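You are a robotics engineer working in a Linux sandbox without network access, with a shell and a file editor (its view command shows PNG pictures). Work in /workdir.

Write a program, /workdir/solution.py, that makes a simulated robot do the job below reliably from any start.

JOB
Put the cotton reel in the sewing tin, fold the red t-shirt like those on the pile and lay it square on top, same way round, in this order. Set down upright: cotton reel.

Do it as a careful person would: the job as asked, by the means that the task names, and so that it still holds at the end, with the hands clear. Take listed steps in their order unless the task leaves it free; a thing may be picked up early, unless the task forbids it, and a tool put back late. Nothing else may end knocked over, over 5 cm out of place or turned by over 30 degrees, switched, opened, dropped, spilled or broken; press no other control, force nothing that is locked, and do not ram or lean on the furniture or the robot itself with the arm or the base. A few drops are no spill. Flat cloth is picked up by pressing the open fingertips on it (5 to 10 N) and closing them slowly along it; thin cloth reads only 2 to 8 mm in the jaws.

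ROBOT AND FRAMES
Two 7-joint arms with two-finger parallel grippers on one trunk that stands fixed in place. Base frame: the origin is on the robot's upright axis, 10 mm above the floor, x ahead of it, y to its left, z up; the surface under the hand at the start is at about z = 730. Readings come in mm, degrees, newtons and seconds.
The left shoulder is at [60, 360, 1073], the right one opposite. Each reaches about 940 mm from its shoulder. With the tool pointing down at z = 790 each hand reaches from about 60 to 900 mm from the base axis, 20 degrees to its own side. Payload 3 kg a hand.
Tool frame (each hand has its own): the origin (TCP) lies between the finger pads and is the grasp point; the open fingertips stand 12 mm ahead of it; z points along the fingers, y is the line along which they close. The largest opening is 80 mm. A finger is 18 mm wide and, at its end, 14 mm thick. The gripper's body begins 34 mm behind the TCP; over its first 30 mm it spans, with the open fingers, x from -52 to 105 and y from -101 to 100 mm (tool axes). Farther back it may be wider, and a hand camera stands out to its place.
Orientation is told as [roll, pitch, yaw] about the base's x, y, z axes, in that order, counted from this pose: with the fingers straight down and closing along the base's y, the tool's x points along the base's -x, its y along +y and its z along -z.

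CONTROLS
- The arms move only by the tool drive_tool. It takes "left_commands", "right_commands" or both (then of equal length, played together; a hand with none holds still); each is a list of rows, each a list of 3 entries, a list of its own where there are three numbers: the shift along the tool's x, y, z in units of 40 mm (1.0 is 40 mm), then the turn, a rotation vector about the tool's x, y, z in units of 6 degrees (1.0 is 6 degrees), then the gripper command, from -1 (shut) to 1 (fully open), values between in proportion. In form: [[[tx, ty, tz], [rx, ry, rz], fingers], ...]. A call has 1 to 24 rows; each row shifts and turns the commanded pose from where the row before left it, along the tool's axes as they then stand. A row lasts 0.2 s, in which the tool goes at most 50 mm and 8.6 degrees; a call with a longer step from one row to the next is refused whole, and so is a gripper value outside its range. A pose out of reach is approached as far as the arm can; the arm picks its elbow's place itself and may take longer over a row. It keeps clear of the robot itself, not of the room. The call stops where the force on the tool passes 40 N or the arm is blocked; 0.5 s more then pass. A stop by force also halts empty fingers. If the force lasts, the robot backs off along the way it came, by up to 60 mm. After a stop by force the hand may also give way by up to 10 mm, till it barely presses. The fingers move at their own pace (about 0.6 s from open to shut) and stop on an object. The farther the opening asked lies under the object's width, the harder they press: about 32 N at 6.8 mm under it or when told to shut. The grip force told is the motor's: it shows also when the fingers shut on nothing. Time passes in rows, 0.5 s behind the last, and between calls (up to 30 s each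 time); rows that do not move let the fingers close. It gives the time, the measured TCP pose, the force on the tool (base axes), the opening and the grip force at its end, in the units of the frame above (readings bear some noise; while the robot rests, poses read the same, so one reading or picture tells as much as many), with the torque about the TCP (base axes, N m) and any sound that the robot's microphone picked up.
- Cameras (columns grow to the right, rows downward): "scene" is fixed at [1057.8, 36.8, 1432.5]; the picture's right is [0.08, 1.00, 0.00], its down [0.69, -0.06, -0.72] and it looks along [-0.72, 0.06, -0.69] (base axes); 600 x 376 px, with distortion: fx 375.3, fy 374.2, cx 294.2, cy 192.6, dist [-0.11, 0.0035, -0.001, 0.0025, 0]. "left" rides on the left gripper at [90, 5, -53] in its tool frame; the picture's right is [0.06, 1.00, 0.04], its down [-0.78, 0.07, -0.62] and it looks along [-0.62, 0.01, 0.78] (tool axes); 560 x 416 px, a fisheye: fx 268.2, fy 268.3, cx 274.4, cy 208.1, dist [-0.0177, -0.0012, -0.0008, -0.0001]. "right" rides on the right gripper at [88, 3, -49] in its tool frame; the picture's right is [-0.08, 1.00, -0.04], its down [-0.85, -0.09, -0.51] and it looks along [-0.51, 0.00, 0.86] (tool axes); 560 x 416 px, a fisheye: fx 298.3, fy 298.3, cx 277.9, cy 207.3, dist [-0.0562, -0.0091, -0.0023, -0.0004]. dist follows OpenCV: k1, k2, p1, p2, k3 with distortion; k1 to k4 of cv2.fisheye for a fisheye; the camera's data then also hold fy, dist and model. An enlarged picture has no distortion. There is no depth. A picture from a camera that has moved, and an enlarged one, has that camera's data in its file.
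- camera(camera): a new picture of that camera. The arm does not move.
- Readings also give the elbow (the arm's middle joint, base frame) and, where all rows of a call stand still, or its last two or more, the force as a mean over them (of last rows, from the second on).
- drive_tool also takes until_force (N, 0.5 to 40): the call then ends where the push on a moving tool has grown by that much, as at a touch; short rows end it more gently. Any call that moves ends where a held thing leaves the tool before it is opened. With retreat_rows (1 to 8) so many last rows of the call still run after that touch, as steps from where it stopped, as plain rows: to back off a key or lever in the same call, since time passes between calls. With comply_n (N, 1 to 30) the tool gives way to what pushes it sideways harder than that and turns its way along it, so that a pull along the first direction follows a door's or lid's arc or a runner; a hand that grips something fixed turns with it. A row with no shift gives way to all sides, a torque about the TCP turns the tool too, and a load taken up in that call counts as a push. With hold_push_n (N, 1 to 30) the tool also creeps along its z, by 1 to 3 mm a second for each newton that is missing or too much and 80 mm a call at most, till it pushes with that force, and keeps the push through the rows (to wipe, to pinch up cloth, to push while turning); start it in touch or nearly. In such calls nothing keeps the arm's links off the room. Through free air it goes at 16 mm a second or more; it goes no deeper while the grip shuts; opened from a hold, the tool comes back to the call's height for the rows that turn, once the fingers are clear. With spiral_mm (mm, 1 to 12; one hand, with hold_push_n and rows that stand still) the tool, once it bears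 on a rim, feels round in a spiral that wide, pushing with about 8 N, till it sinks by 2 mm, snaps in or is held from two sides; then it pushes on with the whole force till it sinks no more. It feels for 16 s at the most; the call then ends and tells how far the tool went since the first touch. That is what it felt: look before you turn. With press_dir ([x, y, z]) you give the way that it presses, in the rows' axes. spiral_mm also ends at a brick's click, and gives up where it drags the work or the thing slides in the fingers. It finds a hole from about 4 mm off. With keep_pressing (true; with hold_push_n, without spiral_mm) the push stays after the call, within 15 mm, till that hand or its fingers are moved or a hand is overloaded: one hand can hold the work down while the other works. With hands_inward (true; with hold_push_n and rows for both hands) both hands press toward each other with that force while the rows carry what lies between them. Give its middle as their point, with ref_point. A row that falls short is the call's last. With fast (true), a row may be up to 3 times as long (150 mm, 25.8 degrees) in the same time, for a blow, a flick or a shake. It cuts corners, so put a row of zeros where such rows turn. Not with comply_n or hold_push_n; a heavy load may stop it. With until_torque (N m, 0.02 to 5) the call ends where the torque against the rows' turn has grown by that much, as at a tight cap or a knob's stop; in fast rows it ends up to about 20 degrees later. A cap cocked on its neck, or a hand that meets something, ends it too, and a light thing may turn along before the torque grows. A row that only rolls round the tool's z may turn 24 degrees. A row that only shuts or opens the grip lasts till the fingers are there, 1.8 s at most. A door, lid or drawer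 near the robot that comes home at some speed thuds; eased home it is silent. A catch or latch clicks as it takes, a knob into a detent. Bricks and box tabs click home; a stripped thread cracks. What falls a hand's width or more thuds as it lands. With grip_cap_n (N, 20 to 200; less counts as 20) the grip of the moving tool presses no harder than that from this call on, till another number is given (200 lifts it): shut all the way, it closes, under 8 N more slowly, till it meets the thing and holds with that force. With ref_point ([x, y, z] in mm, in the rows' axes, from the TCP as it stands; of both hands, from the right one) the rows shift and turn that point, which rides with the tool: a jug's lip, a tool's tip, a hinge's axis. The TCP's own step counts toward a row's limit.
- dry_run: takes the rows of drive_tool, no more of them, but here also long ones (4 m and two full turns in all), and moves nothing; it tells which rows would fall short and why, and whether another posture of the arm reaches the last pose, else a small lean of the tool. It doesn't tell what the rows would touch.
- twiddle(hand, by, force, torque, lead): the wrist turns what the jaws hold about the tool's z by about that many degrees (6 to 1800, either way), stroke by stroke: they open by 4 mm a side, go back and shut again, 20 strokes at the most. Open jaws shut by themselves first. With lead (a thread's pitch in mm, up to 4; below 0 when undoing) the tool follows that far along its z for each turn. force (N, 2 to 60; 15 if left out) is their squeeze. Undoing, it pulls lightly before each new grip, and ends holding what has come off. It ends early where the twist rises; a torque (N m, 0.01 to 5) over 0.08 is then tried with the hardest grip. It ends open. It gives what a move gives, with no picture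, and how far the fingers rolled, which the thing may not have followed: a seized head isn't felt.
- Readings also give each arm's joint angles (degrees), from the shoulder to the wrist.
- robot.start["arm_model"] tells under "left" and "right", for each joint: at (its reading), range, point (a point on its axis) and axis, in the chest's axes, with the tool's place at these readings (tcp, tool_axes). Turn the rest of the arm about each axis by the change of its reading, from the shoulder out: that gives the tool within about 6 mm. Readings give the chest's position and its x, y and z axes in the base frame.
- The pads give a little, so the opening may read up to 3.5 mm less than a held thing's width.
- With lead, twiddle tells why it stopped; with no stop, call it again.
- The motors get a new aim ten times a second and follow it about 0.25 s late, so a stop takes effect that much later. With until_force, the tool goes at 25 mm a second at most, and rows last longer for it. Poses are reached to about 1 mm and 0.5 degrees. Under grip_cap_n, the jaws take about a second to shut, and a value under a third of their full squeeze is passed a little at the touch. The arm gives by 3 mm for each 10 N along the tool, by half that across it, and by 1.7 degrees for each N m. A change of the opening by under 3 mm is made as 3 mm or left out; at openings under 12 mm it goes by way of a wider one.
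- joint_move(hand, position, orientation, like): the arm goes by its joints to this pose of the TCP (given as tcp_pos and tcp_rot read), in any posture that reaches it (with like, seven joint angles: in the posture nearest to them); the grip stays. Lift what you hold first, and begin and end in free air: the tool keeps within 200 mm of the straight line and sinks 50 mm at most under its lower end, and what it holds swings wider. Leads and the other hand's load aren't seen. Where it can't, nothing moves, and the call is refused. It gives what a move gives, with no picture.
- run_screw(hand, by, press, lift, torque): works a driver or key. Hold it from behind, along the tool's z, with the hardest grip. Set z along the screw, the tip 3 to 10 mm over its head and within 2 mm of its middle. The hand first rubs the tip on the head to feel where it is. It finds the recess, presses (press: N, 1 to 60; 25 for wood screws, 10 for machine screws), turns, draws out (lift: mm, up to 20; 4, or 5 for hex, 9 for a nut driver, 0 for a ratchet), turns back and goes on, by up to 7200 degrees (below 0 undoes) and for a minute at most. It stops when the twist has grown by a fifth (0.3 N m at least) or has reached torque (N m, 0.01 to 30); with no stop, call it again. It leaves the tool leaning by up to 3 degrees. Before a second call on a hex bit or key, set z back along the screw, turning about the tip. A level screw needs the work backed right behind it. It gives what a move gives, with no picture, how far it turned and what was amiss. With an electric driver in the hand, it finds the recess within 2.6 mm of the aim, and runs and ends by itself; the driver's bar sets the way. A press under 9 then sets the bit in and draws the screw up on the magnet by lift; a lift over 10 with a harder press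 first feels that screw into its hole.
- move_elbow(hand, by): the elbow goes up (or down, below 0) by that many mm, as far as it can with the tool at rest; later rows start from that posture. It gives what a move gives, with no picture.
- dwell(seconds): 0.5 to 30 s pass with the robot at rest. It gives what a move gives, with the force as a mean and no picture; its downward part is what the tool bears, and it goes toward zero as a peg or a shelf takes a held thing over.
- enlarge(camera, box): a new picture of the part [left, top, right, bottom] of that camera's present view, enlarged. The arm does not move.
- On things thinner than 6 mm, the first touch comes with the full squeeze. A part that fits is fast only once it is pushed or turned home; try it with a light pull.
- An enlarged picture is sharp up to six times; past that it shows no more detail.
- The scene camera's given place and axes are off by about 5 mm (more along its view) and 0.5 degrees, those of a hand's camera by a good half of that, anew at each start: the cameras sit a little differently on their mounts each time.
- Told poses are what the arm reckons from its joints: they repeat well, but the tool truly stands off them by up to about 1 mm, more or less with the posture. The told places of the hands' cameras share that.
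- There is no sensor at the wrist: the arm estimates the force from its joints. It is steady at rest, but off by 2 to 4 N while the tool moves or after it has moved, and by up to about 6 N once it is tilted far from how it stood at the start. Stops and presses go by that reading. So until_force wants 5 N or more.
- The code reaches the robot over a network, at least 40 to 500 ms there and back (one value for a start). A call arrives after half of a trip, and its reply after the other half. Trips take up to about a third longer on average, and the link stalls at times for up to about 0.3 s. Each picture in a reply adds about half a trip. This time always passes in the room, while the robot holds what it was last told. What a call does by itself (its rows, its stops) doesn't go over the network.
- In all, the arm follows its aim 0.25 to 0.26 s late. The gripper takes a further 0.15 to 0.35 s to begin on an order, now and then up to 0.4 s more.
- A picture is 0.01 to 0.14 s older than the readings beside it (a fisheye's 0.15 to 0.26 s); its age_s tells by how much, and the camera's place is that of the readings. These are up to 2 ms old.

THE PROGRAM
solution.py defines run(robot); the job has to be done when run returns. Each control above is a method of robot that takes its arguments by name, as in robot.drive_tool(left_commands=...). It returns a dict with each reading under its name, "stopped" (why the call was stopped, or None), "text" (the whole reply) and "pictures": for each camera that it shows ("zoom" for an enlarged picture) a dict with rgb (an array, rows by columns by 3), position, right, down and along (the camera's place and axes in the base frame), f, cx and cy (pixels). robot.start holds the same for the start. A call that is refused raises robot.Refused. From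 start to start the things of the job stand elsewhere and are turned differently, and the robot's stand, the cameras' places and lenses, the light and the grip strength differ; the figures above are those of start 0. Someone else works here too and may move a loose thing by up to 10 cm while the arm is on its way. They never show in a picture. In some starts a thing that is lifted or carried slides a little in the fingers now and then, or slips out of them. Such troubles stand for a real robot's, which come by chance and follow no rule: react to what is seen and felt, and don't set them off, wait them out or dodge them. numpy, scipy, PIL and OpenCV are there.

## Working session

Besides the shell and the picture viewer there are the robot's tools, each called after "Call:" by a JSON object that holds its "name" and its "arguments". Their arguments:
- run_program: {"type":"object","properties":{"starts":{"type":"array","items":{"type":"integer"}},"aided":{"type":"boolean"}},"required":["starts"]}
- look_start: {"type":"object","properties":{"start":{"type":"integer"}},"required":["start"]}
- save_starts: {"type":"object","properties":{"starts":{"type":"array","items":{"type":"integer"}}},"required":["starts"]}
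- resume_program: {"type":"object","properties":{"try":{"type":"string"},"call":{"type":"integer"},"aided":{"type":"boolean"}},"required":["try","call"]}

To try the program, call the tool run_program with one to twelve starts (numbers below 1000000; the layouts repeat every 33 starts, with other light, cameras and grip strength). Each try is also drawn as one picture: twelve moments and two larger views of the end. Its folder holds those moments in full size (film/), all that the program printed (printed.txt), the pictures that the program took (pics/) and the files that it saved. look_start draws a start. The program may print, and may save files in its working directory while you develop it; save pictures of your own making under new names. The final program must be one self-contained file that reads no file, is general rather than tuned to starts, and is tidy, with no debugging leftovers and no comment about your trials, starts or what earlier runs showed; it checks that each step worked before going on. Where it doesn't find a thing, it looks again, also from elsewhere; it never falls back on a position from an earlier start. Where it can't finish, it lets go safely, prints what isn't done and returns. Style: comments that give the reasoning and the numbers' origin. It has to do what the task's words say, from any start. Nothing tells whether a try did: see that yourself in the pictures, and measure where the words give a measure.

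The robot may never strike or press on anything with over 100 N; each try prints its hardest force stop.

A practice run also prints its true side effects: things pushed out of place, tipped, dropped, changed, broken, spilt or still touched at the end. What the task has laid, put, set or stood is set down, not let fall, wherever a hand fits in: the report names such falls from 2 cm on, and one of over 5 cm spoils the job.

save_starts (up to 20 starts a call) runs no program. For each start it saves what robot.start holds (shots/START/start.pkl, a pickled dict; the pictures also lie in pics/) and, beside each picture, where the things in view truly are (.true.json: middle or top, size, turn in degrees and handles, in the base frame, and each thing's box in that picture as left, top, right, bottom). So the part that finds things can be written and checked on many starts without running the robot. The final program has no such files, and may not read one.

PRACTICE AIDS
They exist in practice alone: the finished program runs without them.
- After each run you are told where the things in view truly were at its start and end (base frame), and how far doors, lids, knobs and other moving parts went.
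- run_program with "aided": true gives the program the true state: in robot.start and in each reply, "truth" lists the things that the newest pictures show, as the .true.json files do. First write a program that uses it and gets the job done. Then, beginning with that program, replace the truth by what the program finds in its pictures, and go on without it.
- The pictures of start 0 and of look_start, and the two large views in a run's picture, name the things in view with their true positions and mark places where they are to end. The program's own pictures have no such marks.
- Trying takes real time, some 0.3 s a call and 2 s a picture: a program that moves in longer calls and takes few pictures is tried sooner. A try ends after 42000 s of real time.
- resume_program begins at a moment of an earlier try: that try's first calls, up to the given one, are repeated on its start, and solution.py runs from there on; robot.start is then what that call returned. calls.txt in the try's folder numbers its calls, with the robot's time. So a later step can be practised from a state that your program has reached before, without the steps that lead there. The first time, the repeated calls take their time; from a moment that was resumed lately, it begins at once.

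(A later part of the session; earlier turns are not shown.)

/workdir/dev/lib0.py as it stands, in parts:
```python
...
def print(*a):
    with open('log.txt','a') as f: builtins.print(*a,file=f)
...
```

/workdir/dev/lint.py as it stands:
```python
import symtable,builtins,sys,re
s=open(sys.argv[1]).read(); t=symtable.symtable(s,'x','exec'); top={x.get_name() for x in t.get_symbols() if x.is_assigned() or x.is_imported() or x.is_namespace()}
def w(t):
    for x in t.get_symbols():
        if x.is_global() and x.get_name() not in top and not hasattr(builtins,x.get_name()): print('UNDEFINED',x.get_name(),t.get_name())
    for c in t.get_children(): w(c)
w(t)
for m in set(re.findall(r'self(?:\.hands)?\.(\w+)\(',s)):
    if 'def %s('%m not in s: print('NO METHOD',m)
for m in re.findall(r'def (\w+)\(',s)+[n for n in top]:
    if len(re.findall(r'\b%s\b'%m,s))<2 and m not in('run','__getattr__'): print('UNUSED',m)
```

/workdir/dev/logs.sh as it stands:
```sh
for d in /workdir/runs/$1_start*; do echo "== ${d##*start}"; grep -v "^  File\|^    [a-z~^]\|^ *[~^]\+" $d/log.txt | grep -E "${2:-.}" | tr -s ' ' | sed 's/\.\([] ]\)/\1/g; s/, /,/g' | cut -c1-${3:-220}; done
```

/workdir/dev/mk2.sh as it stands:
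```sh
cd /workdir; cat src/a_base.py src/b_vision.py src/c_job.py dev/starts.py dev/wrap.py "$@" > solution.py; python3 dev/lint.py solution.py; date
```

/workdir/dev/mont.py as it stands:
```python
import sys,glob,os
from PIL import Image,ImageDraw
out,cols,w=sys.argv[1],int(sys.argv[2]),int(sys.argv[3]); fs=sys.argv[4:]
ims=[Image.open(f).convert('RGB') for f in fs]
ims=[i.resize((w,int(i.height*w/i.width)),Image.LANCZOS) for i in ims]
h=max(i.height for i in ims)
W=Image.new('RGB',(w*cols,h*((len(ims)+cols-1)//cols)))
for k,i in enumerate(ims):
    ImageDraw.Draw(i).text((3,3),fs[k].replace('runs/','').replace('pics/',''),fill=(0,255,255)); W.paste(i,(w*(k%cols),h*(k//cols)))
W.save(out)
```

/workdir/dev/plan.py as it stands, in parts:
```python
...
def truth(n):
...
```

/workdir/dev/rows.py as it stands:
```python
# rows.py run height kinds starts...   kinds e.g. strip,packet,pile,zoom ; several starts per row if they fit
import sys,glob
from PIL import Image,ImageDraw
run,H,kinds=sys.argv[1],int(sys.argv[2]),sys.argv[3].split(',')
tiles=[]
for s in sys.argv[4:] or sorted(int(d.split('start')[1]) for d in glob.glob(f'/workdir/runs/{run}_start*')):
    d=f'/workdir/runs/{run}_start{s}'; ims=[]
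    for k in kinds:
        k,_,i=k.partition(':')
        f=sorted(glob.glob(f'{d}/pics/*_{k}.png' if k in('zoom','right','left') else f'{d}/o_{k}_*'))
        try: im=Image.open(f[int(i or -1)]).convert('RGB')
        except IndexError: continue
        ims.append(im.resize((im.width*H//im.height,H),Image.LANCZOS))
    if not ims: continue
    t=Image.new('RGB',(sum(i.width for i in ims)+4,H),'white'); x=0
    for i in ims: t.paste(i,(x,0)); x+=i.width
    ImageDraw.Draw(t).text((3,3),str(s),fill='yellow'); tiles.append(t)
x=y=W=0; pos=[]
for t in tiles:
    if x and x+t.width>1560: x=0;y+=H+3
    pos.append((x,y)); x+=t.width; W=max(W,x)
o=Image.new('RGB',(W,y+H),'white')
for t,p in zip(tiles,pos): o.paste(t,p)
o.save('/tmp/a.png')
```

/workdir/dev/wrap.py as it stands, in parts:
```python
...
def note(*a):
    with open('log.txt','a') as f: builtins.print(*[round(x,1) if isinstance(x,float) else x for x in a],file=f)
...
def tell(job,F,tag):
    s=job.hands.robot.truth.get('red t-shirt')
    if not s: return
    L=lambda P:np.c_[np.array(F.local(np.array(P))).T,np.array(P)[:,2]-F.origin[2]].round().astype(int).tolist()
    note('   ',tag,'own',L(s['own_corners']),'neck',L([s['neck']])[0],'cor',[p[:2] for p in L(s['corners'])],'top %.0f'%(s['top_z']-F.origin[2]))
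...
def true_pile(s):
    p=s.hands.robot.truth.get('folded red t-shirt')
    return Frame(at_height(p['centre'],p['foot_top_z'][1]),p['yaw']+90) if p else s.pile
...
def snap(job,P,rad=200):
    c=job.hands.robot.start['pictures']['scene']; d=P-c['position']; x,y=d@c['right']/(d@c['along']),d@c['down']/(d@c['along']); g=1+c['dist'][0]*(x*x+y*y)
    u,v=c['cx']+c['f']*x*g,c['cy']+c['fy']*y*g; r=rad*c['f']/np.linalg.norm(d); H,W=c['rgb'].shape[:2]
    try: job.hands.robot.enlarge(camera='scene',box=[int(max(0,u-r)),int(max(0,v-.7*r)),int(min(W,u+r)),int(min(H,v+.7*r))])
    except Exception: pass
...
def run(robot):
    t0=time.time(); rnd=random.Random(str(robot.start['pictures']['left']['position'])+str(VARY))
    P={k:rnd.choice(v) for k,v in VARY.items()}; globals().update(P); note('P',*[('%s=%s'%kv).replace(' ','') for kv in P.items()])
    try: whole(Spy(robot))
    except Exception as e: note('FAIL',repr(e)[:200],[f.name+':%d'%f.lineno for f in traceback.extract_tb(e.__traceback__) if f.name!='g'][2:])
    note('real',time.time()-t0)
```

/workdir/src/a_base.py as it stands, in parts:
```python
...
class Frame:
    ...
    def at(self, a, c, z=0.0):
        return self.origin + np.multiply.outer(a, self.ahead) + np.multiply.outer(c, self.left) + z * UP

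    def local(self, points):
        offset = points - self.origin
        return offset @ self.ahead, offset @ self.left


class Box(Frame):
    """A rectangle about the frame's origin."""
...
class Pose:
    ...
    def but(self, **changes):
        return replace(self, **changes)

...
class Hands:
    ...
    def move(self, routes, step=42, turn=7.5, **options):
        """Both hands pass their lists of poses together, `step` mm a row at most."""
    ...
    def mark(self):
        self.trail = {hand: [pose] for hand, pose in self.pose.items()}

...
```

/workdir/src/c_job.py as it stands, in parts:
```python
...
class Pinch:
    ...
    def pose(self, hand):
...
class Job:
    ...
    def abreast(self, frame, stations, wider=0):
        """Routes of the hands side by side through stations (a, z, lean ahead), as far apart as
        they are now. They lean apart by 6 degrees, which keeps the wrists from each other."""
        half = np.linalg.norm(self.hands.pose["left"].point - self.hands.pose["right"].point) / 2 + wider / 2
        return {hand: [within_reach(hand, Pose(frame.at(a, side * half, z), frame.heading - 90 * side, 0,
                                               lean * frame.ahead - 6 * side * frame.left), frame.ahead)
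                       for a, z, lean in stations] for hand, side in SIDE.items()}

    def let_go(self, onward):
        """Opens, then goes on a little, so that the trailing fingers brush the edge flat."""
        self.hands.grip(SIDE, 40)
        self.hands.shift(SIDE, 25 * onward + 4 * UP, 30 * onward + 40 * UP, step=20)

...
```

```bash
cd /workdir && bash dev/logs.sh 035 'TROUBLE|STOP|SHORT|MISS|FAIL|stroke|hanging|FOLD-1' 170 | sed 's/ cor .* top/ top/; s/#[0-9-]* t[0-9]* //' | tr '\n' ' ' | sed 's/==/\n/g'; echo; python3 dev/tab.py 035
```

```text
 102  TROUBLE the t-shirt has lost its shape ['spread_side','bring_side_in_reach','see_shirt']  TROUBLE the t-shirt has lost its shape ['spread_side','bring_side_in_reach','see_shirt']  TROUBLE the t-shirt has lost its shape ['spread_side','bring_side_in_reach','see_shirt'] 
 132  FOLD-1 own [[31,-20,16],[2,170,1],[390,268,1],[378,64,5]] neck [478,16,1] top 34 hanging_skew 0.2 
 133  FOLD-1 own [[14,-30,11],[-4,179,1],[374,282,1],[377,77,8]] neck [478,17,1] top 21 hanging_skew 1.1 
 134  FOLD-1 own [[5,-20,11],[4,173,-2],[392,262,0],[384,66,7]] neck [484,-14,-2] top 17  TROUBLE the folded t-shirt could not be turned ['lay_on_pile','lift_packet','turn_packet'] hanging_skew 0.8 
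 137  FOLD-1 own [[10,-1,14],[-3,176,1],[381,272,0],[380,66,6]] neck [474,25,1] top 29  #155 STOP in row 8 (left hand): the force on the tool passed its limit at 44 N (the readings are from   TROUBLE the arm was stopped in row 8 (left hand): the force on the tool passed its limit at 44 N (the readin ['fold_in_half','pinch','close_on'] hanging_skew -0.8 
 140  FOLD-1 own [[15,-23,13],[-7,174,3],[369,289,3],[379,86,9]] neck [482,24,2] top 32 hanging_skew -1.8 
 141  #7 STOP in row 24 (left hand): the force on the tool passed its limit at 40 N (the readings are from  FOLD-1 own [[6,-27,9],[6,176,0],[392,267,-1],[387,50,3]] neck [484,-7,-1] top 44  #216 SHORT r (row 15: the arm would meet the other arm; short by 9.0 mm and 2.0 degrees) [ 39 39 -25 108 28 47 -83] [ -3 74 59 69 -56 74 -45]  #217 SHORT r (row 1: the arm would meet the other arm; short by 10.0 mm and 1.0 degrees) [ 39 39 -25 108 28 47 -83] [ -3 74 59 69 -56 74 -45]  TROUBLE a pose was out of reach ['lift_packet','pinch','travel']  #230 SHORT r (row 15: the arm would meet the other arm; short by 9.0 mm and 2.0 degrees) [ 38 39 -24 108 26 47 -82] [ -3 74 60 69 -57 74 -45] hanging_skew 2.8 
 144  FOLD-1 own [[9,3,16],[-2,178,2],[382,270,2],[372,75,18]] neck [479,-4,1] top 22  #152 STOP in row 9 (left hand): the force on the tool passed its limit at 46 N (the readings are from   TROUBLE the arm was stopped in row 9 (left hand): the force on the tool passed its limit at 46 N (the readin ['fold_in_half','pinch','close_on'] hanging_skew 0.3  TROUBLE the t-shirt lies 26 mm off an edge of the pile ['<module>','lay_on_pile','check_pile'] 
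 146  FOLD-1 own [[29,-5,18],[-1,170,1],[384,276,0],[374,57,12]] neck [479,31,1] top 29  #222 SHORT r (row 18: the arm would meet the other arm; short by 8.0 mm and 0.0 degrees) [ 24 46 -16 91 13 54 -103] [ 22 58 18 69 -9 60 -36] hanging_skew 0.3 
 147  FOLD-1 own [[20,-7,15],[0,174,1],[389,270,0],[373,77,5]] neck [478,25,1] top 26 hanging_skew 1.6 
 155 stroke_out right [-27 0 0]  FOLD-1 own [[35,10,21],[-1,161,2],[375,283,1],[383,71,8]] neck [481,26,2] top 27  #159 STOP in row 3 (left hand): the arm was blocked (arm near the other arm); the commanded pose is no  TROUBLE the arm was stopped in row 3 (left hand): the arm was blocked (arm near the other arm); the commande ['fold_in_half','pinch','close_on']  #175 STOP in row 6 (left hand): the force on the tool passed its limit at 40 N (the readings are from   TROUBLE the arm was stopped in row 6 (left hand): the force on the tool passed its limit at 40 N (the readin ['fold_in_half','pinch','close_on'] hanging_skew 1.1 
 157  FOLD-1 own [[6,-17,15],[-8,175,2],[374,276,2],[367,67,19]] neck [476,7,1] top 27 hanging_skew -0.8 
start pileH | pack LxW neckc creaseSkew top | END neck a c, crease a c skew w, shoulder c w, top | seen a c dh LxW
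 132  -2 | 238x192   2   7 35 | 115  -2, -113 -0   2 171,  -6 159, 36 | 235x187 [-3 -5] 30 0.3 (1,0.85) 0
 133   8 | 241x209   6   9 36 | 117 -12, -108  2   7 199, -12 206, 39 | 243x216 [ 2 -12] 27 -3.7 (0.5,0.85) 0
 134  13 | 244x223  18  -3 35 | 120  12, -112 -3   6 194,  -8 229, 32 | 246x229 [ -2 -10] 22 0.0 (1,0.65) 0
 137  -1 | 236x207   8   6 31 | 114 -12, -108  0  12 196, -20 203, 36 | 239x222 [-2 -9] 19 -4.4 (0.5,0.85) 0
 140  -1 | 239x206  16  11 42 | 120   5, -112  3  11 188, -10 199, 31 | 244x210 [ 5 -2] 19 -3.4 (0.5,0.85) 0
 141  13 | 241x197   8   1 35 | 121  -3, -110 -1  -4 182,  -8 175, 34 | 242x197 [-0 -0] 28 -0.7 (1,0.85) 0
 144 -12 | 244x207  13  -1 34 | 114 -24, -113 -0  22 189, -20 229, 35 | 241x214 [ -4 -15] 21 -5.6 (0.5,0.85) 0
 146 -12 | 234x212   4  13 35 | 115 -27, -112  4  23 199, -22 199, 33 | 238x218 [-3 -8] 25 -4.6 (0.5,0.85) 0
 147 -13 | 235x195  -3  -5 33 | 122 -11, -110  5  13 186,  -7 180, 31 | 244x197 [ 3 -3] 27 -2.8 (1,0.65) 0
 155  -3 | 235x209   6  -5 33 | 119   5, -109 -3   0 188,  -6 203, 37 | 242x211 [ 1 -6] 19 -0.4 (1,0.65) 0
 157  -3 | 237x201  12  12 33 | 120  -7, -114  2   9 189, -12 199, 34 | 241x207 [-0 -3] 25 -2.7 (0.5,0.85) 0
mean [   8.2    4.1   34.7  117.9   -6.9 -111.1    0.8    9.2  189.2  -11.9
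  198.3   34.4]
sd [ 6.2  6.6  2.7  2.8 11.5  1.9  2.6  8.   7.7  5.8 20.   2.4]
```

```bash
cd /workdir && grep -h -B1 HANG runs/035*/log.txt | grep -v '^--' | sed 's/#[0-9-]* t[0-9]* hanging_skew//; s/own.*neck/neck/; s/, /,/g' | paste - - | tr -s ' \t' ' '; python3 dev/rows.py 035 165 shirt1:0,strip,packet,pile 132 133 134 137 140 141 144 146 147 155 157
```

```text
 0.2 HANG neck [15,-1,98] cor [[-42,90],[-46,-75],[12,-89],[3,94]] top 341
 1.1 HANG neck [8,0,101] cor [[1,109],[-54,100],[-49,-86],[8,-97]] top 339
 0.8 HANG neck [-4,21,96] cor [[-33,111],[-73,-66],[4,-101],[12,95]] top 340
 -0.8 HANG neck [14,1,94] cor [[-52,91],[-53,-89],[1,-106],[15,100]] top 336
 -1.8 HANG neck [14,3,98] cor [[2,100],[-47,88],[-51,-84],[9,-97]] top 344
 2.8 HANG neck [16,13,97] cor [[-54,93],[-52,-68],[7,-91],[24,93]] top 342
 0.3 HANG neck [11,2,97] cor [[-62,91],[-70,-85],[7,-104],[15,93]] top 336
 0.3 HANG neck [20,-16,96] cor [[-52,91],[-47,-87],[10,-99],[19,96]] top 340
 1.6 HANG neck [18,8,90] cor [[-54,91],[-56,-66],[4,-95],[9,98]] top 339
 1.1 HANG neck [13,11,94] cor [[-44,82],[-62,-74],[1,-101],[11,96]] top 341
 -0.8 HANG neck [9,-3,93] cor [[-48,94],[-54,-89],[10,-99],[10,94]] top 340
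```

View /tmp/a.png

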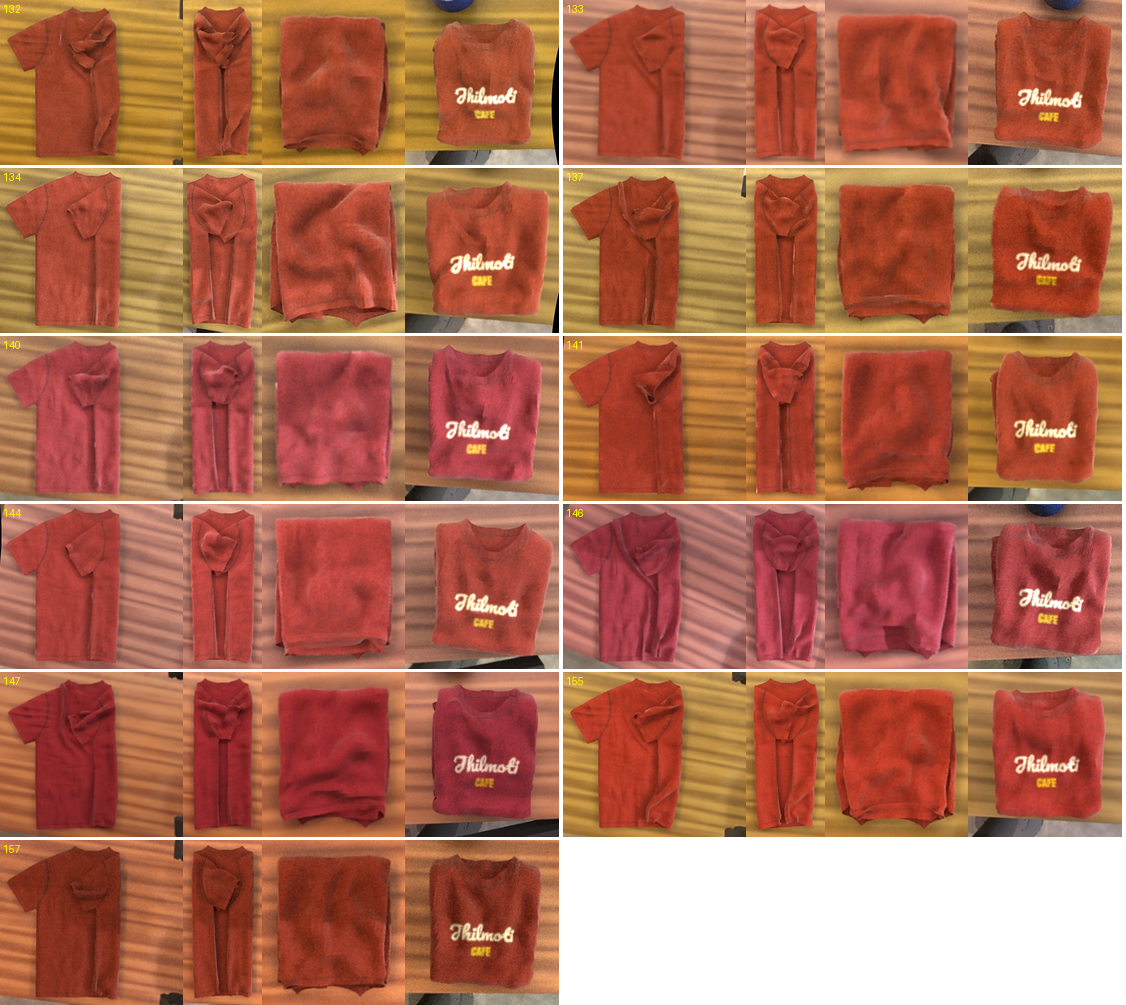

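```bash
cd /workdir && grep -h "hanging_skew" runs/035_start{144,146,137}/log.txt; cat > dev/m_drape.py <<'EOF'
def setup(robot):
    j=Job(robot); robot.camera(camera='scene'); F=true_pile(j); j.pile=Box(F.at(-1,-2,-6),F.heading-1.3,229,205); j.table=F.origin[2]-62
    j.hands.pose={h:p.but(opening=0) for h,p in j.hands.pose.items()}; j.hands.mark()
    def show(tag):
        robot.camera(camera='scene'); tell(j,F,str(tag)); note('      ',*['%s %s l%s'%(h[0],np.array([*F.local(p.point),p.point[2]-F.origin[2]]),np.array([p.lean@F.ahead,p.lean@F.left])) for h,p in j.hands.pose.items()]); snap(j,F.at(40,0,110),300)
    return j,j.pile,show
EOF
cat > dev/m_d1.py <<'EOF'
def whole(robot):
    j,pile,show=setup(robot); far,near=140,-86
    for st in [(0,275,0),(far,275,0),(far,205,0),(far-50,190,-2),(far-120,140,-5),(near+42,85,-10),(near+16,55,-10),(near,42,-10)]:
        j.hands.move(j.abreast(pile,[st]),step=22); show(st)
    j.let_go(-pile.ahead); show('end')
EOF
bash dev/mk2.sh dev/m_drape.py dev/m_d1.py; grep -E "slide|see_packet" runs/035_start134/log.txt | tail -19 | cut -c1-80 | sed 's/#[0-9-]* t[0-9]* //' | paste - -
```

```text
#231-235 t431 hanging_skew 0.3
#230-234 t486 hanging_skew 0.3
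#246-250 t504 hanging_skew -0.8
UNUSED STARTS
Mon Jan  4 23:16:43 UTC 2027
see_packet [556. 165. 738.] h-155.1 246x223	slide [-22. -55.   0.] 105.0
see_packet [491. 137. 738.] h-71.4 242x222	slide [0. 0. 0.] 85.3
see_packet [497. 136. 738.] h-36.5 243x222	slide [0. 0. 0.] 48.7
see_packet [497. 135. 738.] h-16.5 243x223	slide [0. 0. 0.] 27.7
see_packet [497. 135. 738.] h-7.3 243x223	slide [0. 0. 0.] 18.0
see_packet [498. 135. 738.] h-7.1 244x223	slide [0. 0. 0.] 17.9
see_packet [497. 136. 738.] h-6.4 244x223	slide [0. 0. 0.] 17.1
see_packet [497. 135. 738.] h-6.3 244x223	slide [0. 0. 0.] 17.0
see_packet [497. 135. 738.] h-6.3 244x224	slide [0. 0. 0.] 17.0
see_packet [498. 136. 738.] h-3.9 244x223	
```

Call:
{"name": "resume_program", "arguments": {"try": "035_start144", "call": 233, "aided": true}}

```text
start 144: the program ran to its end; ended at 430 s after 1 calls; force stops 1, the hardest at 46 N; side effects: shop tee is still touched; picture: runs/036_start144/film.png
truly, at the start (base frame, mm): cotton reel middle [262.0, -103.0, 757.0], turned -30.0 degrees; sewing tin top [695.0, -387.0, 736.0], turned -37.0 degrees; red t-shirt middle [624.0, 63.0, 735.0], its own corners (two of the hem, then the upper outer ends) [[375.0, -134.0, 734.0], [355.0, 230.0, 735.0], [735.0, 344.0, 735.0], [767.0, -203.0, 735.0]], the middle of its top edge [848.0, 76.0, 734.0], 100% lying open; folded red t-shirt middle [371.0, -388.0, 784.0], turned -101.0 degrees; folded red t-shirt middle [368.0, -389.0, 764.0], turned -100.0 degrees; folded red t-shirt middle [373.0, -398.0, 743.0], turned -102.0 degrees; sewing tin middle [695.0, -387.0, 757.0], turned -37.0 degrees
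truly, at the end (base frame, mm): cotton reel middle [693.0, -393.0, 761.0], turned -31.0 degrees; sewing tin top [695.0, -387.0, 736.0], turned -37.0 degrees; red t-shirt middle [570.0, 120.0, 952.0], its own corners (two of the hem, then the upper outer ends) [[582.0, 182.0, 828.0], [546.0, 69.0, 833.0], [579.0, 151.0, 902.0], [563.0, 58.0, 916.0]], the middle of its top edge [586.0, 123.0, 830.0], 9% lying open
```

```bash
cd /workdir; bash dev/logs.sh 036 . 200 | sed 's/own.*neck/neck/'; python3 dev/mont.py /tmp/a.png 5 300 runs/036*/pics/*zoom.png
```

```text
== 144
P
FAIL AttributeError("'NoneType' object has no attribute 'at'") ['setup:1298']
real 1.7Traceback (most recent call last):
  File "/workdir/dev/mont.py", line 4, in <module>
    ims=[Image.open(f).convert('RGB') for f in fs]
         ~~~~~~~~~~^^^
    fp = builtins.open(filename, "rb")
FileNotFoundError: [Errno 2] No such file or directory: 'runs/036*/pics/*zoom.png'
```

View /tmp/a.png

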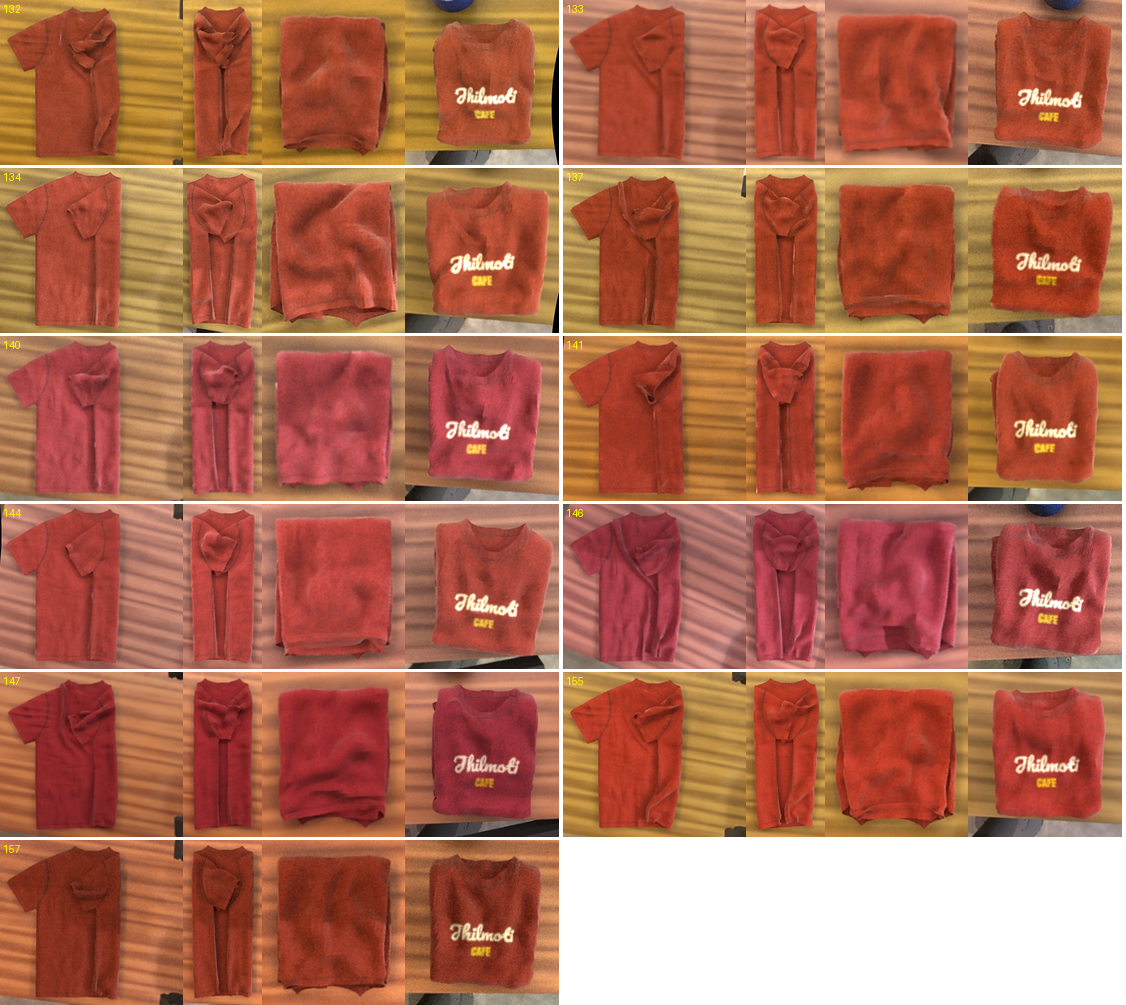

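```bash
cd /workdir && cat > dev/mkd.sh <<'EOF'
# mkd.sh layout main
cd /workdir; python3 - $1 > /tmp/tr.py <<'E'
exec(open('/workdir/dev/plan.py').read().split("if __name__")[0])
print('PILE=',truth(int(sys.argv[1])%33)['folded red t-shirt'])
E
bash dev/mk2.sh /tmp/tr.py dev/m_drape.py $2
EOF
sed -i "s/j=Job(robot); robot.camera(camera='scene');/j=Job(robot); robot.start['pictures']=robot.camera(camera='scene')['pictures']; robot.truth['folded red t-shirt']=PILE;/" dev/m_drape.py; sed -i "s/str(robot.start\['pictures'\]\['left'\]\['position'\])/str(robot.start['left_tcp_pos'])/" dev/wrap.py; bash dev/mkd.sh 144 dev/m_d1.py; rm /tmp/a.png
```

```text
UNUSED STARTS
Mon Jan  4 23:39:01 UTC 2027
```

Call:
{"name": "resume_program", "arguments": {"try": "035_start144", "call": 233, "aided": true}}

```text
start 144: the program ran to its end; ended at 455 s after 30 calls; force stops 0; side effects: none; picture: runs/037_start144/film.png
truly, at the start (base frame, mm): cotton reel middle [262.0, -103.0, 757.0], turned -30.0 degrees; sewing tin top [695.0, -387.0, 736.0], turned -37.0 degrees; red t-shirt middle [624.0, 63.0, 735.0], its own corners (two of the hem, then the upper outer ends) [[375.0, -134.0, 734.0], [355.0, 230.0, 735.0], [735.0, 344.0, 735.0], [767.0, -203.0, 735.0]], the middle of its top edge [848.0, 76.0, 734.0], 100% lying open; folded red t-shirt middle [371.0, -388.0, 784.0], turned -101.0 degrees; folded red t-shirt middle [368.0, -389.0, 764.0], turned -100.0 degrees; folded red t-shirt middle [373.0, -398.0, 743.0], turned -102.0 degrees; sewing tin middle [695.0, -387.0, 757.0], turned -37.0 degrees
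truly, at the end (base frame, mm): cotton reel middle [693.0, -393.0, 761.0], turned -31.0 degrees; sewing tin top [695.0, -387.0, 736.0], turned -37.0 degrees; red t-shirt middle [360.0, -400.0, 808.0], its own corners (two of the hem, then the upper outer ends) [[496.0, -362.0, 802.0], [451.0, -490.0, 809.0], [418.0, -382.0, 802.0], [393.0, -463.0, 811.0]], the middle of its top edge [476.0, -430.0, 803.0], 28% lying open; folded red t-shirt middle [371.0, -388.0, 784.0], turned -101.0 degrees; folded red t-shirt middle [368.0, -389.0, 764.0], turned -100.0 degrees; folded red t-shirt middle [373.0, -398.0, 743.0], turned -102.0 degrees
```

```bash
cd /workdir; bash dev/logs.sh 037 . 200 | sed 's/own.*neck/neck/'; python3 dev/mont.py /tmp/a.png 5 300 runs/037*/pics/*zoom.png
```

```text
== 144
P
 (0,275,0) neck [9,-4,36] cor [[-61,85],[-74,-89],[-1,-111],[18,88]] top 276
 l [ 0 85 270] l[-0 -6] r [ -3 -89 270] l[0 6]
 (140,275,0) neck [163,-5,38] cor [[97,77],[70,-95],[138,-120],[181,89]] top 275
 l [141 81 269] l[22 -6] r [137 -92 268] l[0 6]
 (140,205,0) neck [166,-6,-32] cor [[96,84],[85,-102],[144,-120],[184,88]] top 206
 l [142 81 199] l[18 -7] r [137 -92 200] l[0 6]
 (90,190,-2) neck [158,-11,-39] cor [[89,93],[74,-102],[140,-125],[169,85]] top 191
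 l [ 90 82 184] l[ 2 -6] r [ 86 -91 184] l[-2 6]
 (20,140,-5) neck [163,-11,-34] cor [[18,95],[9,-99],[146,-126],[178,82]] top 141
 l [ 21 84 134] l[-5 -6] r [ 18 -89 134] l[-5 6]
 (-44,85,-10) neck [137,-14,2] cor [[-47,98],[-55,-101],[115,-127],[140,87]] top 86
 l [-43 86 79] l[-10 -6] r [-47 -88 78] l[-13 6]
 (-70,55,-10) neck [123,-15,7] cor [[-73,98],[-83,-101],[103,-130],[125,89]] top 57
 l [-69 86 48] l[-10 -6] r [-73 -87 50] l[-20 6]
 (-86,42,-10) neck [112,-18,11] cor [[-88,98],[-100,-100],[90,-132],[115,86]] top 44
 l [-85 87 37] l[-10 -6] r [-89 -87 36] l[-25 7]
 l [-114 87 76] l[-10 -6] r [-119 -87 76] l[-32 9]
real 319.3
```

View /tmp/a.png

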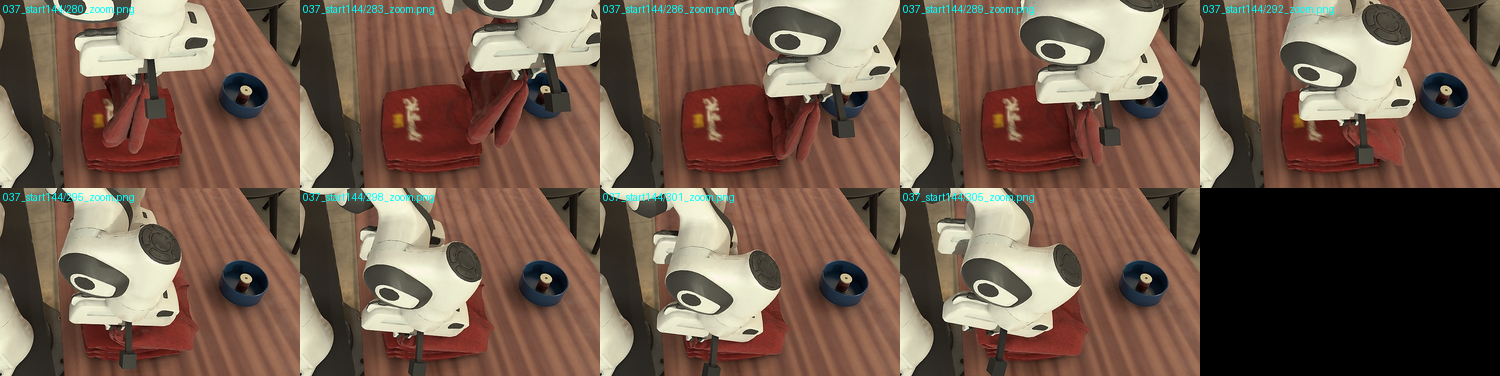

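```bash
cd /workdir && wc -l src/*.py && cat src/a_base.py
```

```text
  297 src/a_base.py
  241 src/b_vision.py
  676 src/c_job.py
 1214 total
"""Put the cotton reel in the sewing tin, then fold the t-shirt and lay it on the pile.

The shirt lies face down with its hem toward the robot. Both hands fold its two sides in
and its hem up to the neck. The packet is turned half round on the table, lifted by the
corners of its crease and draped onto the pile, which turns it over: chest up, collar
away from the robot. Where a grip is out of reach or too near the tin or the pile, the
cloth is first slid along the table under the fingertips.

Lengths are in mm, angles in degrees, forces in N, all in the base frame.
"""
import re
from dataclasses import dataclass, field, replace

import cv2
import numpy as np
from scipy import ndimage
from scipy.optimize import least_squares
from scipy.spatial.transform import Rotation

SIDE = {"left": 1, "right": -1}
UP = np.array([0.0, 0.0, 1.0])

# From the robot's description.
TABLE_GUESS = 740       # the work top, give or take 10; it is then found by touch
TIP = 12                # fingertips ahead of the TCP
WIDE = 80               # largest opening
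CAMERA_AT = (89, 4, -51)  # about where a hand's camera sits in the tool frame
PRESS = 7               # middle of the 5 to 10 N that pinching cloth takes
EMPTY = 1.2             # cloth reads 2 to 8 in the jaws
MAX_ROWS = 24


class Trouble(Exception):
    """A step could not be done."""


class Slipped(Trouble):
    """What a hand held has left it."""


# ---------------------------------------------------------------- geometry

def direction(heading):
    return np.array([np.cos(np.radians(heading)), np.sin(np.radians(heading)), 0.0])


def heading_of(vector):
    return float(np.degrees(np.arctan2(vector[1], vector[0])))


def wrap(angle, period=360):
    return (angle + period / 2) % period - period / 2


def at_height(point, z):
    return np.array([point[0], point[1], z], float)


def circle(middle, radius):
    return middle + radius * np.array([direction(angle) for angle in range(0, 360, 12)])


def along_polyline(corners, spacing):
    """Points about `spacing` apart on the lines between the corners."""
    corners = np.asarray(corners, float)
    return np.concatenate([np.linspace(a, b, max(1, round(np.linalg.norm(b - a) / spacing)), endpoint=False)
                           for a, b in zip(corners, corners[1:])])


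class Frame:
    """Level axes: `a` runs ahead (on a shirt, toward the collar), `c` to the left of it."""

    def __init__(self, origin, heading):
        self.origin, self.heading = np.asarray(origin, float), heading
        self.ahead, self.left = direction(heading), direction(heading + 90)

    def at(self, a, c, z=0.0):
        return self.origin + np.multiply.outer(a, self.ahead) + np.multiply.outer(c, self.left) + z * UP

    def local(self, points):
        offset = points - self.origin
        return offset @ self.ahead, offset @ self.left


class Box(Frame):
    """A rectangle about the frame's origin."""

    def __init__(self, origin, heading, length, width):
        super().__init__(origin, heading)
        self.length, self.width = length, width

    def rim(self):
        corners = np.array([(1, 1), (1, -1), (-1, -1), (-1, 1), (1, 1)]) * (self.length / 2, self.width / 2)
        return self.at(*along_polyline(corners, 15).T)


@dataclass(frozen=True)
class Pose:
    """A hand: turned by `yaw` while pointing down, then tipped so that the fingers point
    toward the level vector `lean` by as many degrees as that is long."""
    point: np.ndarray
    yaw: float
    opening: float = WIDE
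    lean: np.ndarray = field(default_factory=lambda: np.zeros(3))

    def axes(self):
        turn = Rotation.from_rotvec(np.cross(self.lean, UP), degrees=True) \
            * Rotation.from_euler("z", self.yaw, degrees=True)
        return turn.as_matrix() @ np.diag([-1.0, 1.0, -1.0])

    def but(self, **changes):
        return replace(self, **changes)

    def moved(self, shift):
        return self.but(point=self.point + shift)

    def toward(self, other, share):
        return Pose(*(mine + share * (theirs - mine) for mine, theirs in zip(vars(self).values(),
                                                                             vars(other).values())))


def shoulder(hand):
    return np.array([60.0, 360.0 * SIDE[hand], 1073.0])


def stretch(hand, pose, shift=0.0):
    """Distance from shoulder to wrist. In the arm model the wrist lies 207 behind the
    TCP and 88 off the tool's axis; the elbow's range lets it be 200 to 710 away."""
    axis = pose.axes()[:, 2]
    offset = pose.point + shift - 207 * axis - shoulder(hand)
    return np.hypot(np.linalg.norm(np.cross(offset, axis), axis=-1) - 88, offset @ axis)


LONGEST, SHORTEST = 700, 235    # the elbow's range, less a margin


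def wrist_bend(hand, pose):
    """Angle between the forearm and the plumb line, elbow up. In the arm model the elbow is
    327 from the shoulder and 393 from the wrist, and 12 degrees off the forearm's axis."""
    reach = stretch(hand, pose)
    rise = (pose.point - 207 * pose.axes()[:, 2] - shoulder(hand))[2]
    at_wrist = np.arccos((393 ** 2 + reach ** 2 - 327 ** 2) / (2 * 393 * reach))
    return 78 + np.degrees(np.arcsin(np.clip(rise / reach, -1, 1)) - at_wrist)


def within_reach(hand, pose, along=None):
    """The pose, leaned outward or inward (or only `along` a direction) as far as the arm needs
    to get there. The wrist is kept bent: once straight, it may flip over and meet its stops."""
    outward = direction(heading_of(pose.point - shoulder(hand)))
    step = 1.5 * (outward if along is None else along)
    for _ in range(30):
        reach = stretch(hand, pose)
        if reach > LONGEST:
            pose = pose.but(lean=pose.lean + step)
        elif reach < SHORTEST or wrist_bend(hand, pose) - pose.lean @ outward < 8:
            pose = pose.but(lean=pose.lean - step)
        else:
            break
    return pose


def viewing_pose(point, height, yaw):
    """Puts the hand's camera `height` over the point. With 23 degrees of lean, the part
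    of the picture that the fingers leave free (about 60 degrees) is centred on it."""
    pose = Pose(point + height * UP, yaw, lean=-23 * direction(yaw))
    return pose.moved(-pose.axes() @ CAMERA_AT)


# ---------------------------------------------------------------- motion

class Hands:
    """Moves the hands through poses, and keeps the latest readings."""

    def __init__(self, robot):
        self.robot, self.reading = robot, robot.start
        self.pose = {hand: self._measured(hand, self.width(hand)) for hand in SIDE}
        self.mark()

    def width(self, hand):
        return self.reading[hand + "_gripper_width"]

    def squeeze(self, hand):
        return self.reading[hand + "_grasp_force"]

    def holds(self, hand):
        return self.pose[hand].opening == 0 and self.width(hand) > EMPTY

    def _measured(self, hand, opening):
        point = np.array(self.reading[hand + "_tcp_pos"], float)
        turn = Rotation.from_euler("xyz", self.reading[hand + "_tcp_rot"], degrees=True)
        fingers = turn.apply(-UP)
        lean = np.degrees(np.arccos(min(1.0, -fingers[2]))) * direction(heading_of(fingers))
        yaw = (Rotation.from_rotvec(np.cross(UP, lean), degrees=True) * turn).as_rotvec(degrees=True)[2]
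        # Count the yaw from the middle of the last joint's range, so that no turn passes its stop.
        middle = heading_of(point - shoulder(hand)) - 45 * SIDE[hand]
        return Pose(point, middle + wrap(yaw - middle), opening, lean)

    def picture(self, hand):
        self.reading = self.robot.dwell(seconds=0.5)    # the arm lags, and so does the picture
        picture = self.robot.camera(camera=hand)["pictures"][hand]
        return dict(picture, hand=hand, pose=self._measured(hand, self.width(hand)))

    def _rows(self, hand, path):
        rows, last = [], self._measured(hand, 0)
        for pose in path:
            axes = last.axes()
            turn = Rotation.from_matrix(axes.T @ pose.axes()).as_rotvec(degrees=True)
            rows.append([((pose.point - last.point) @ axes / 40).tolist(), (turn / 6).tolist(),
                         float(np.clip(2 * pose.opening / WIDE - 1, -1, 1))])
            last = pose
        return rows

    def play(self, paths, carrying=False, insist=True, **options):
        """One row for each pose. Returns whether `until_force` ended it at a touch."""
        while any(paths.values()):
            part = {hand: path[:MAX_ROWS] for hand, path in paths.items()}
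            commands = {hand + "_commands": self._rows(hand, path) for hand, path in part.items()}
            self.reading = self.robot.drive_tool(**commands, **options)
            stopped = self.reading["stopped"] or ""
            row = re.search(r"row (\d+)", stopped)
            done = int(row.group(1)) if row else MAX_ROWS
            aims = {hand: path[:done][-1] for hand, path in part.items()}
            self.pose.update({hand: self._measured(hand, aim.opening) for hand, aim in aims.items()})
            short = "out of reach" in self.reading["text"] and any(
                np.linalg.norm(self.pose[hand].point - aim.point) > 6 for hand, aim in aims.items())
            for hand, path in part.items():
                self.trail[hand] += path[:done]
            # Cloth that only shifts between the fingers is also told as having left them.
            lost = "left the tool" in stopped
            if carrying and not all(self.holds(hand) for hand in part):
                raise Slipped("it slipped out of the fingers")
            if "as much as was asked" in stopped or ("until_force" in options and "force" in stopped):
                return True
            if stopped and not lost:
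                raise Trouble("the arm was " + stopped)
            if short and not insist:
                raise Trouble("a pose was out of reach")
            if short or lost:
                self.move({hand: [aim] for hand, aim in aims.items()}, carrying=carrying, insist=False, **options)
            paths = {hand: path[done:] for hand, path in paths.items()}
        return False

    def move(self, routes, step=42, turn=7.5, **options):
        """Both hands pass their lists of poses together, `step` mm a row at most."""
        last, paths = dict(self.pose), {hand: [] for hand in routes}
        for poses in zip(*routes.values()):
            aims = dict(zip(routes, poses))
            count = int(np.ceil(max(
                max(1, np.linalg.norm(aim.point - last[hand].point) / step,
                    np.hypot(1.1 * (aim.yaw - last[hand].yaw), 1.1 * np.linalg.norm(aim.lean - last[hand].lean)) / turn)
                for hand, aim in aims.items())))
            for hand, aim in aims.items():
                paths[hand] += [last[hand].toward(aim, (row + 1) / count).but(opening=aim.opening)
                                for row in range(count)]
            last = aims
        return self.play(paths, **options)

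    def go(self, hand, *poses, **options):
        return self.move({hand: poses}, **options)

    def shift(self, hands, *shifts, **options):
        self.move({hand: [within_reach(hand, self.pose[hand].moved(shift)) for shift in shifts] for hand in hands},
                  **options)

    def mark(self):
        self.trail = {hand: [pose] for hand, pose in self.pose.items()}

    def retrace(self):
        """Both hands go back the way they came since the mark."""
        self.move({hand: trail[::-1] for hand, trail in self.trail.items()})

    def untwist(self, hand):
        """The elbow drifts sideways as the hand goes to and fro; this brings it back up."""
        joints = self.reading[hand + "_joint angles"]
        if max(abs(joints[2]), abs(joints[4])) > 20:
            heading = heading_of(self.pose[hand].point - shoulder(hand)) * -SIDE[hand]
            self.reading = self.robot.joint_move(
                hand=hand, position=self.reading[hand + "_tcp_pos"], orientation=self.reading[hand + "_tcp_rot"],
                like=[heading, 20, 0, 125, 0, 35, heading + self.pose[hand].yaw * SIDE[hand]])

    def grip(self, hands, opening):
        """A call of one row that stands still lasts till the fingers are there."""
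        self.play({hand: [self._measured(hand, opening)] for hand in hands})

    def feel(self, hand, pose, depth):
        """Height of the surface under a pose. The force estimate can feign a touch, so two must agree."""
        self.go(hand, pose.moved(50 * UP), pose)
        heights = [np.inf]
        while len(heights) < 7 and self.go(hand, pose.moved(-depth * UP), step=2, until_force=5):
            heights.append(self.pose[hand].point[2] - TIP)
            if abs(heights[-1] - heights[-2]) < 1.5:
                self.go(hand, pose.moved(50 * UP))
                return heights[-1]
            self.shift([hand], 10 * UP)
        raise Trouble("no surface where one was expected")
```

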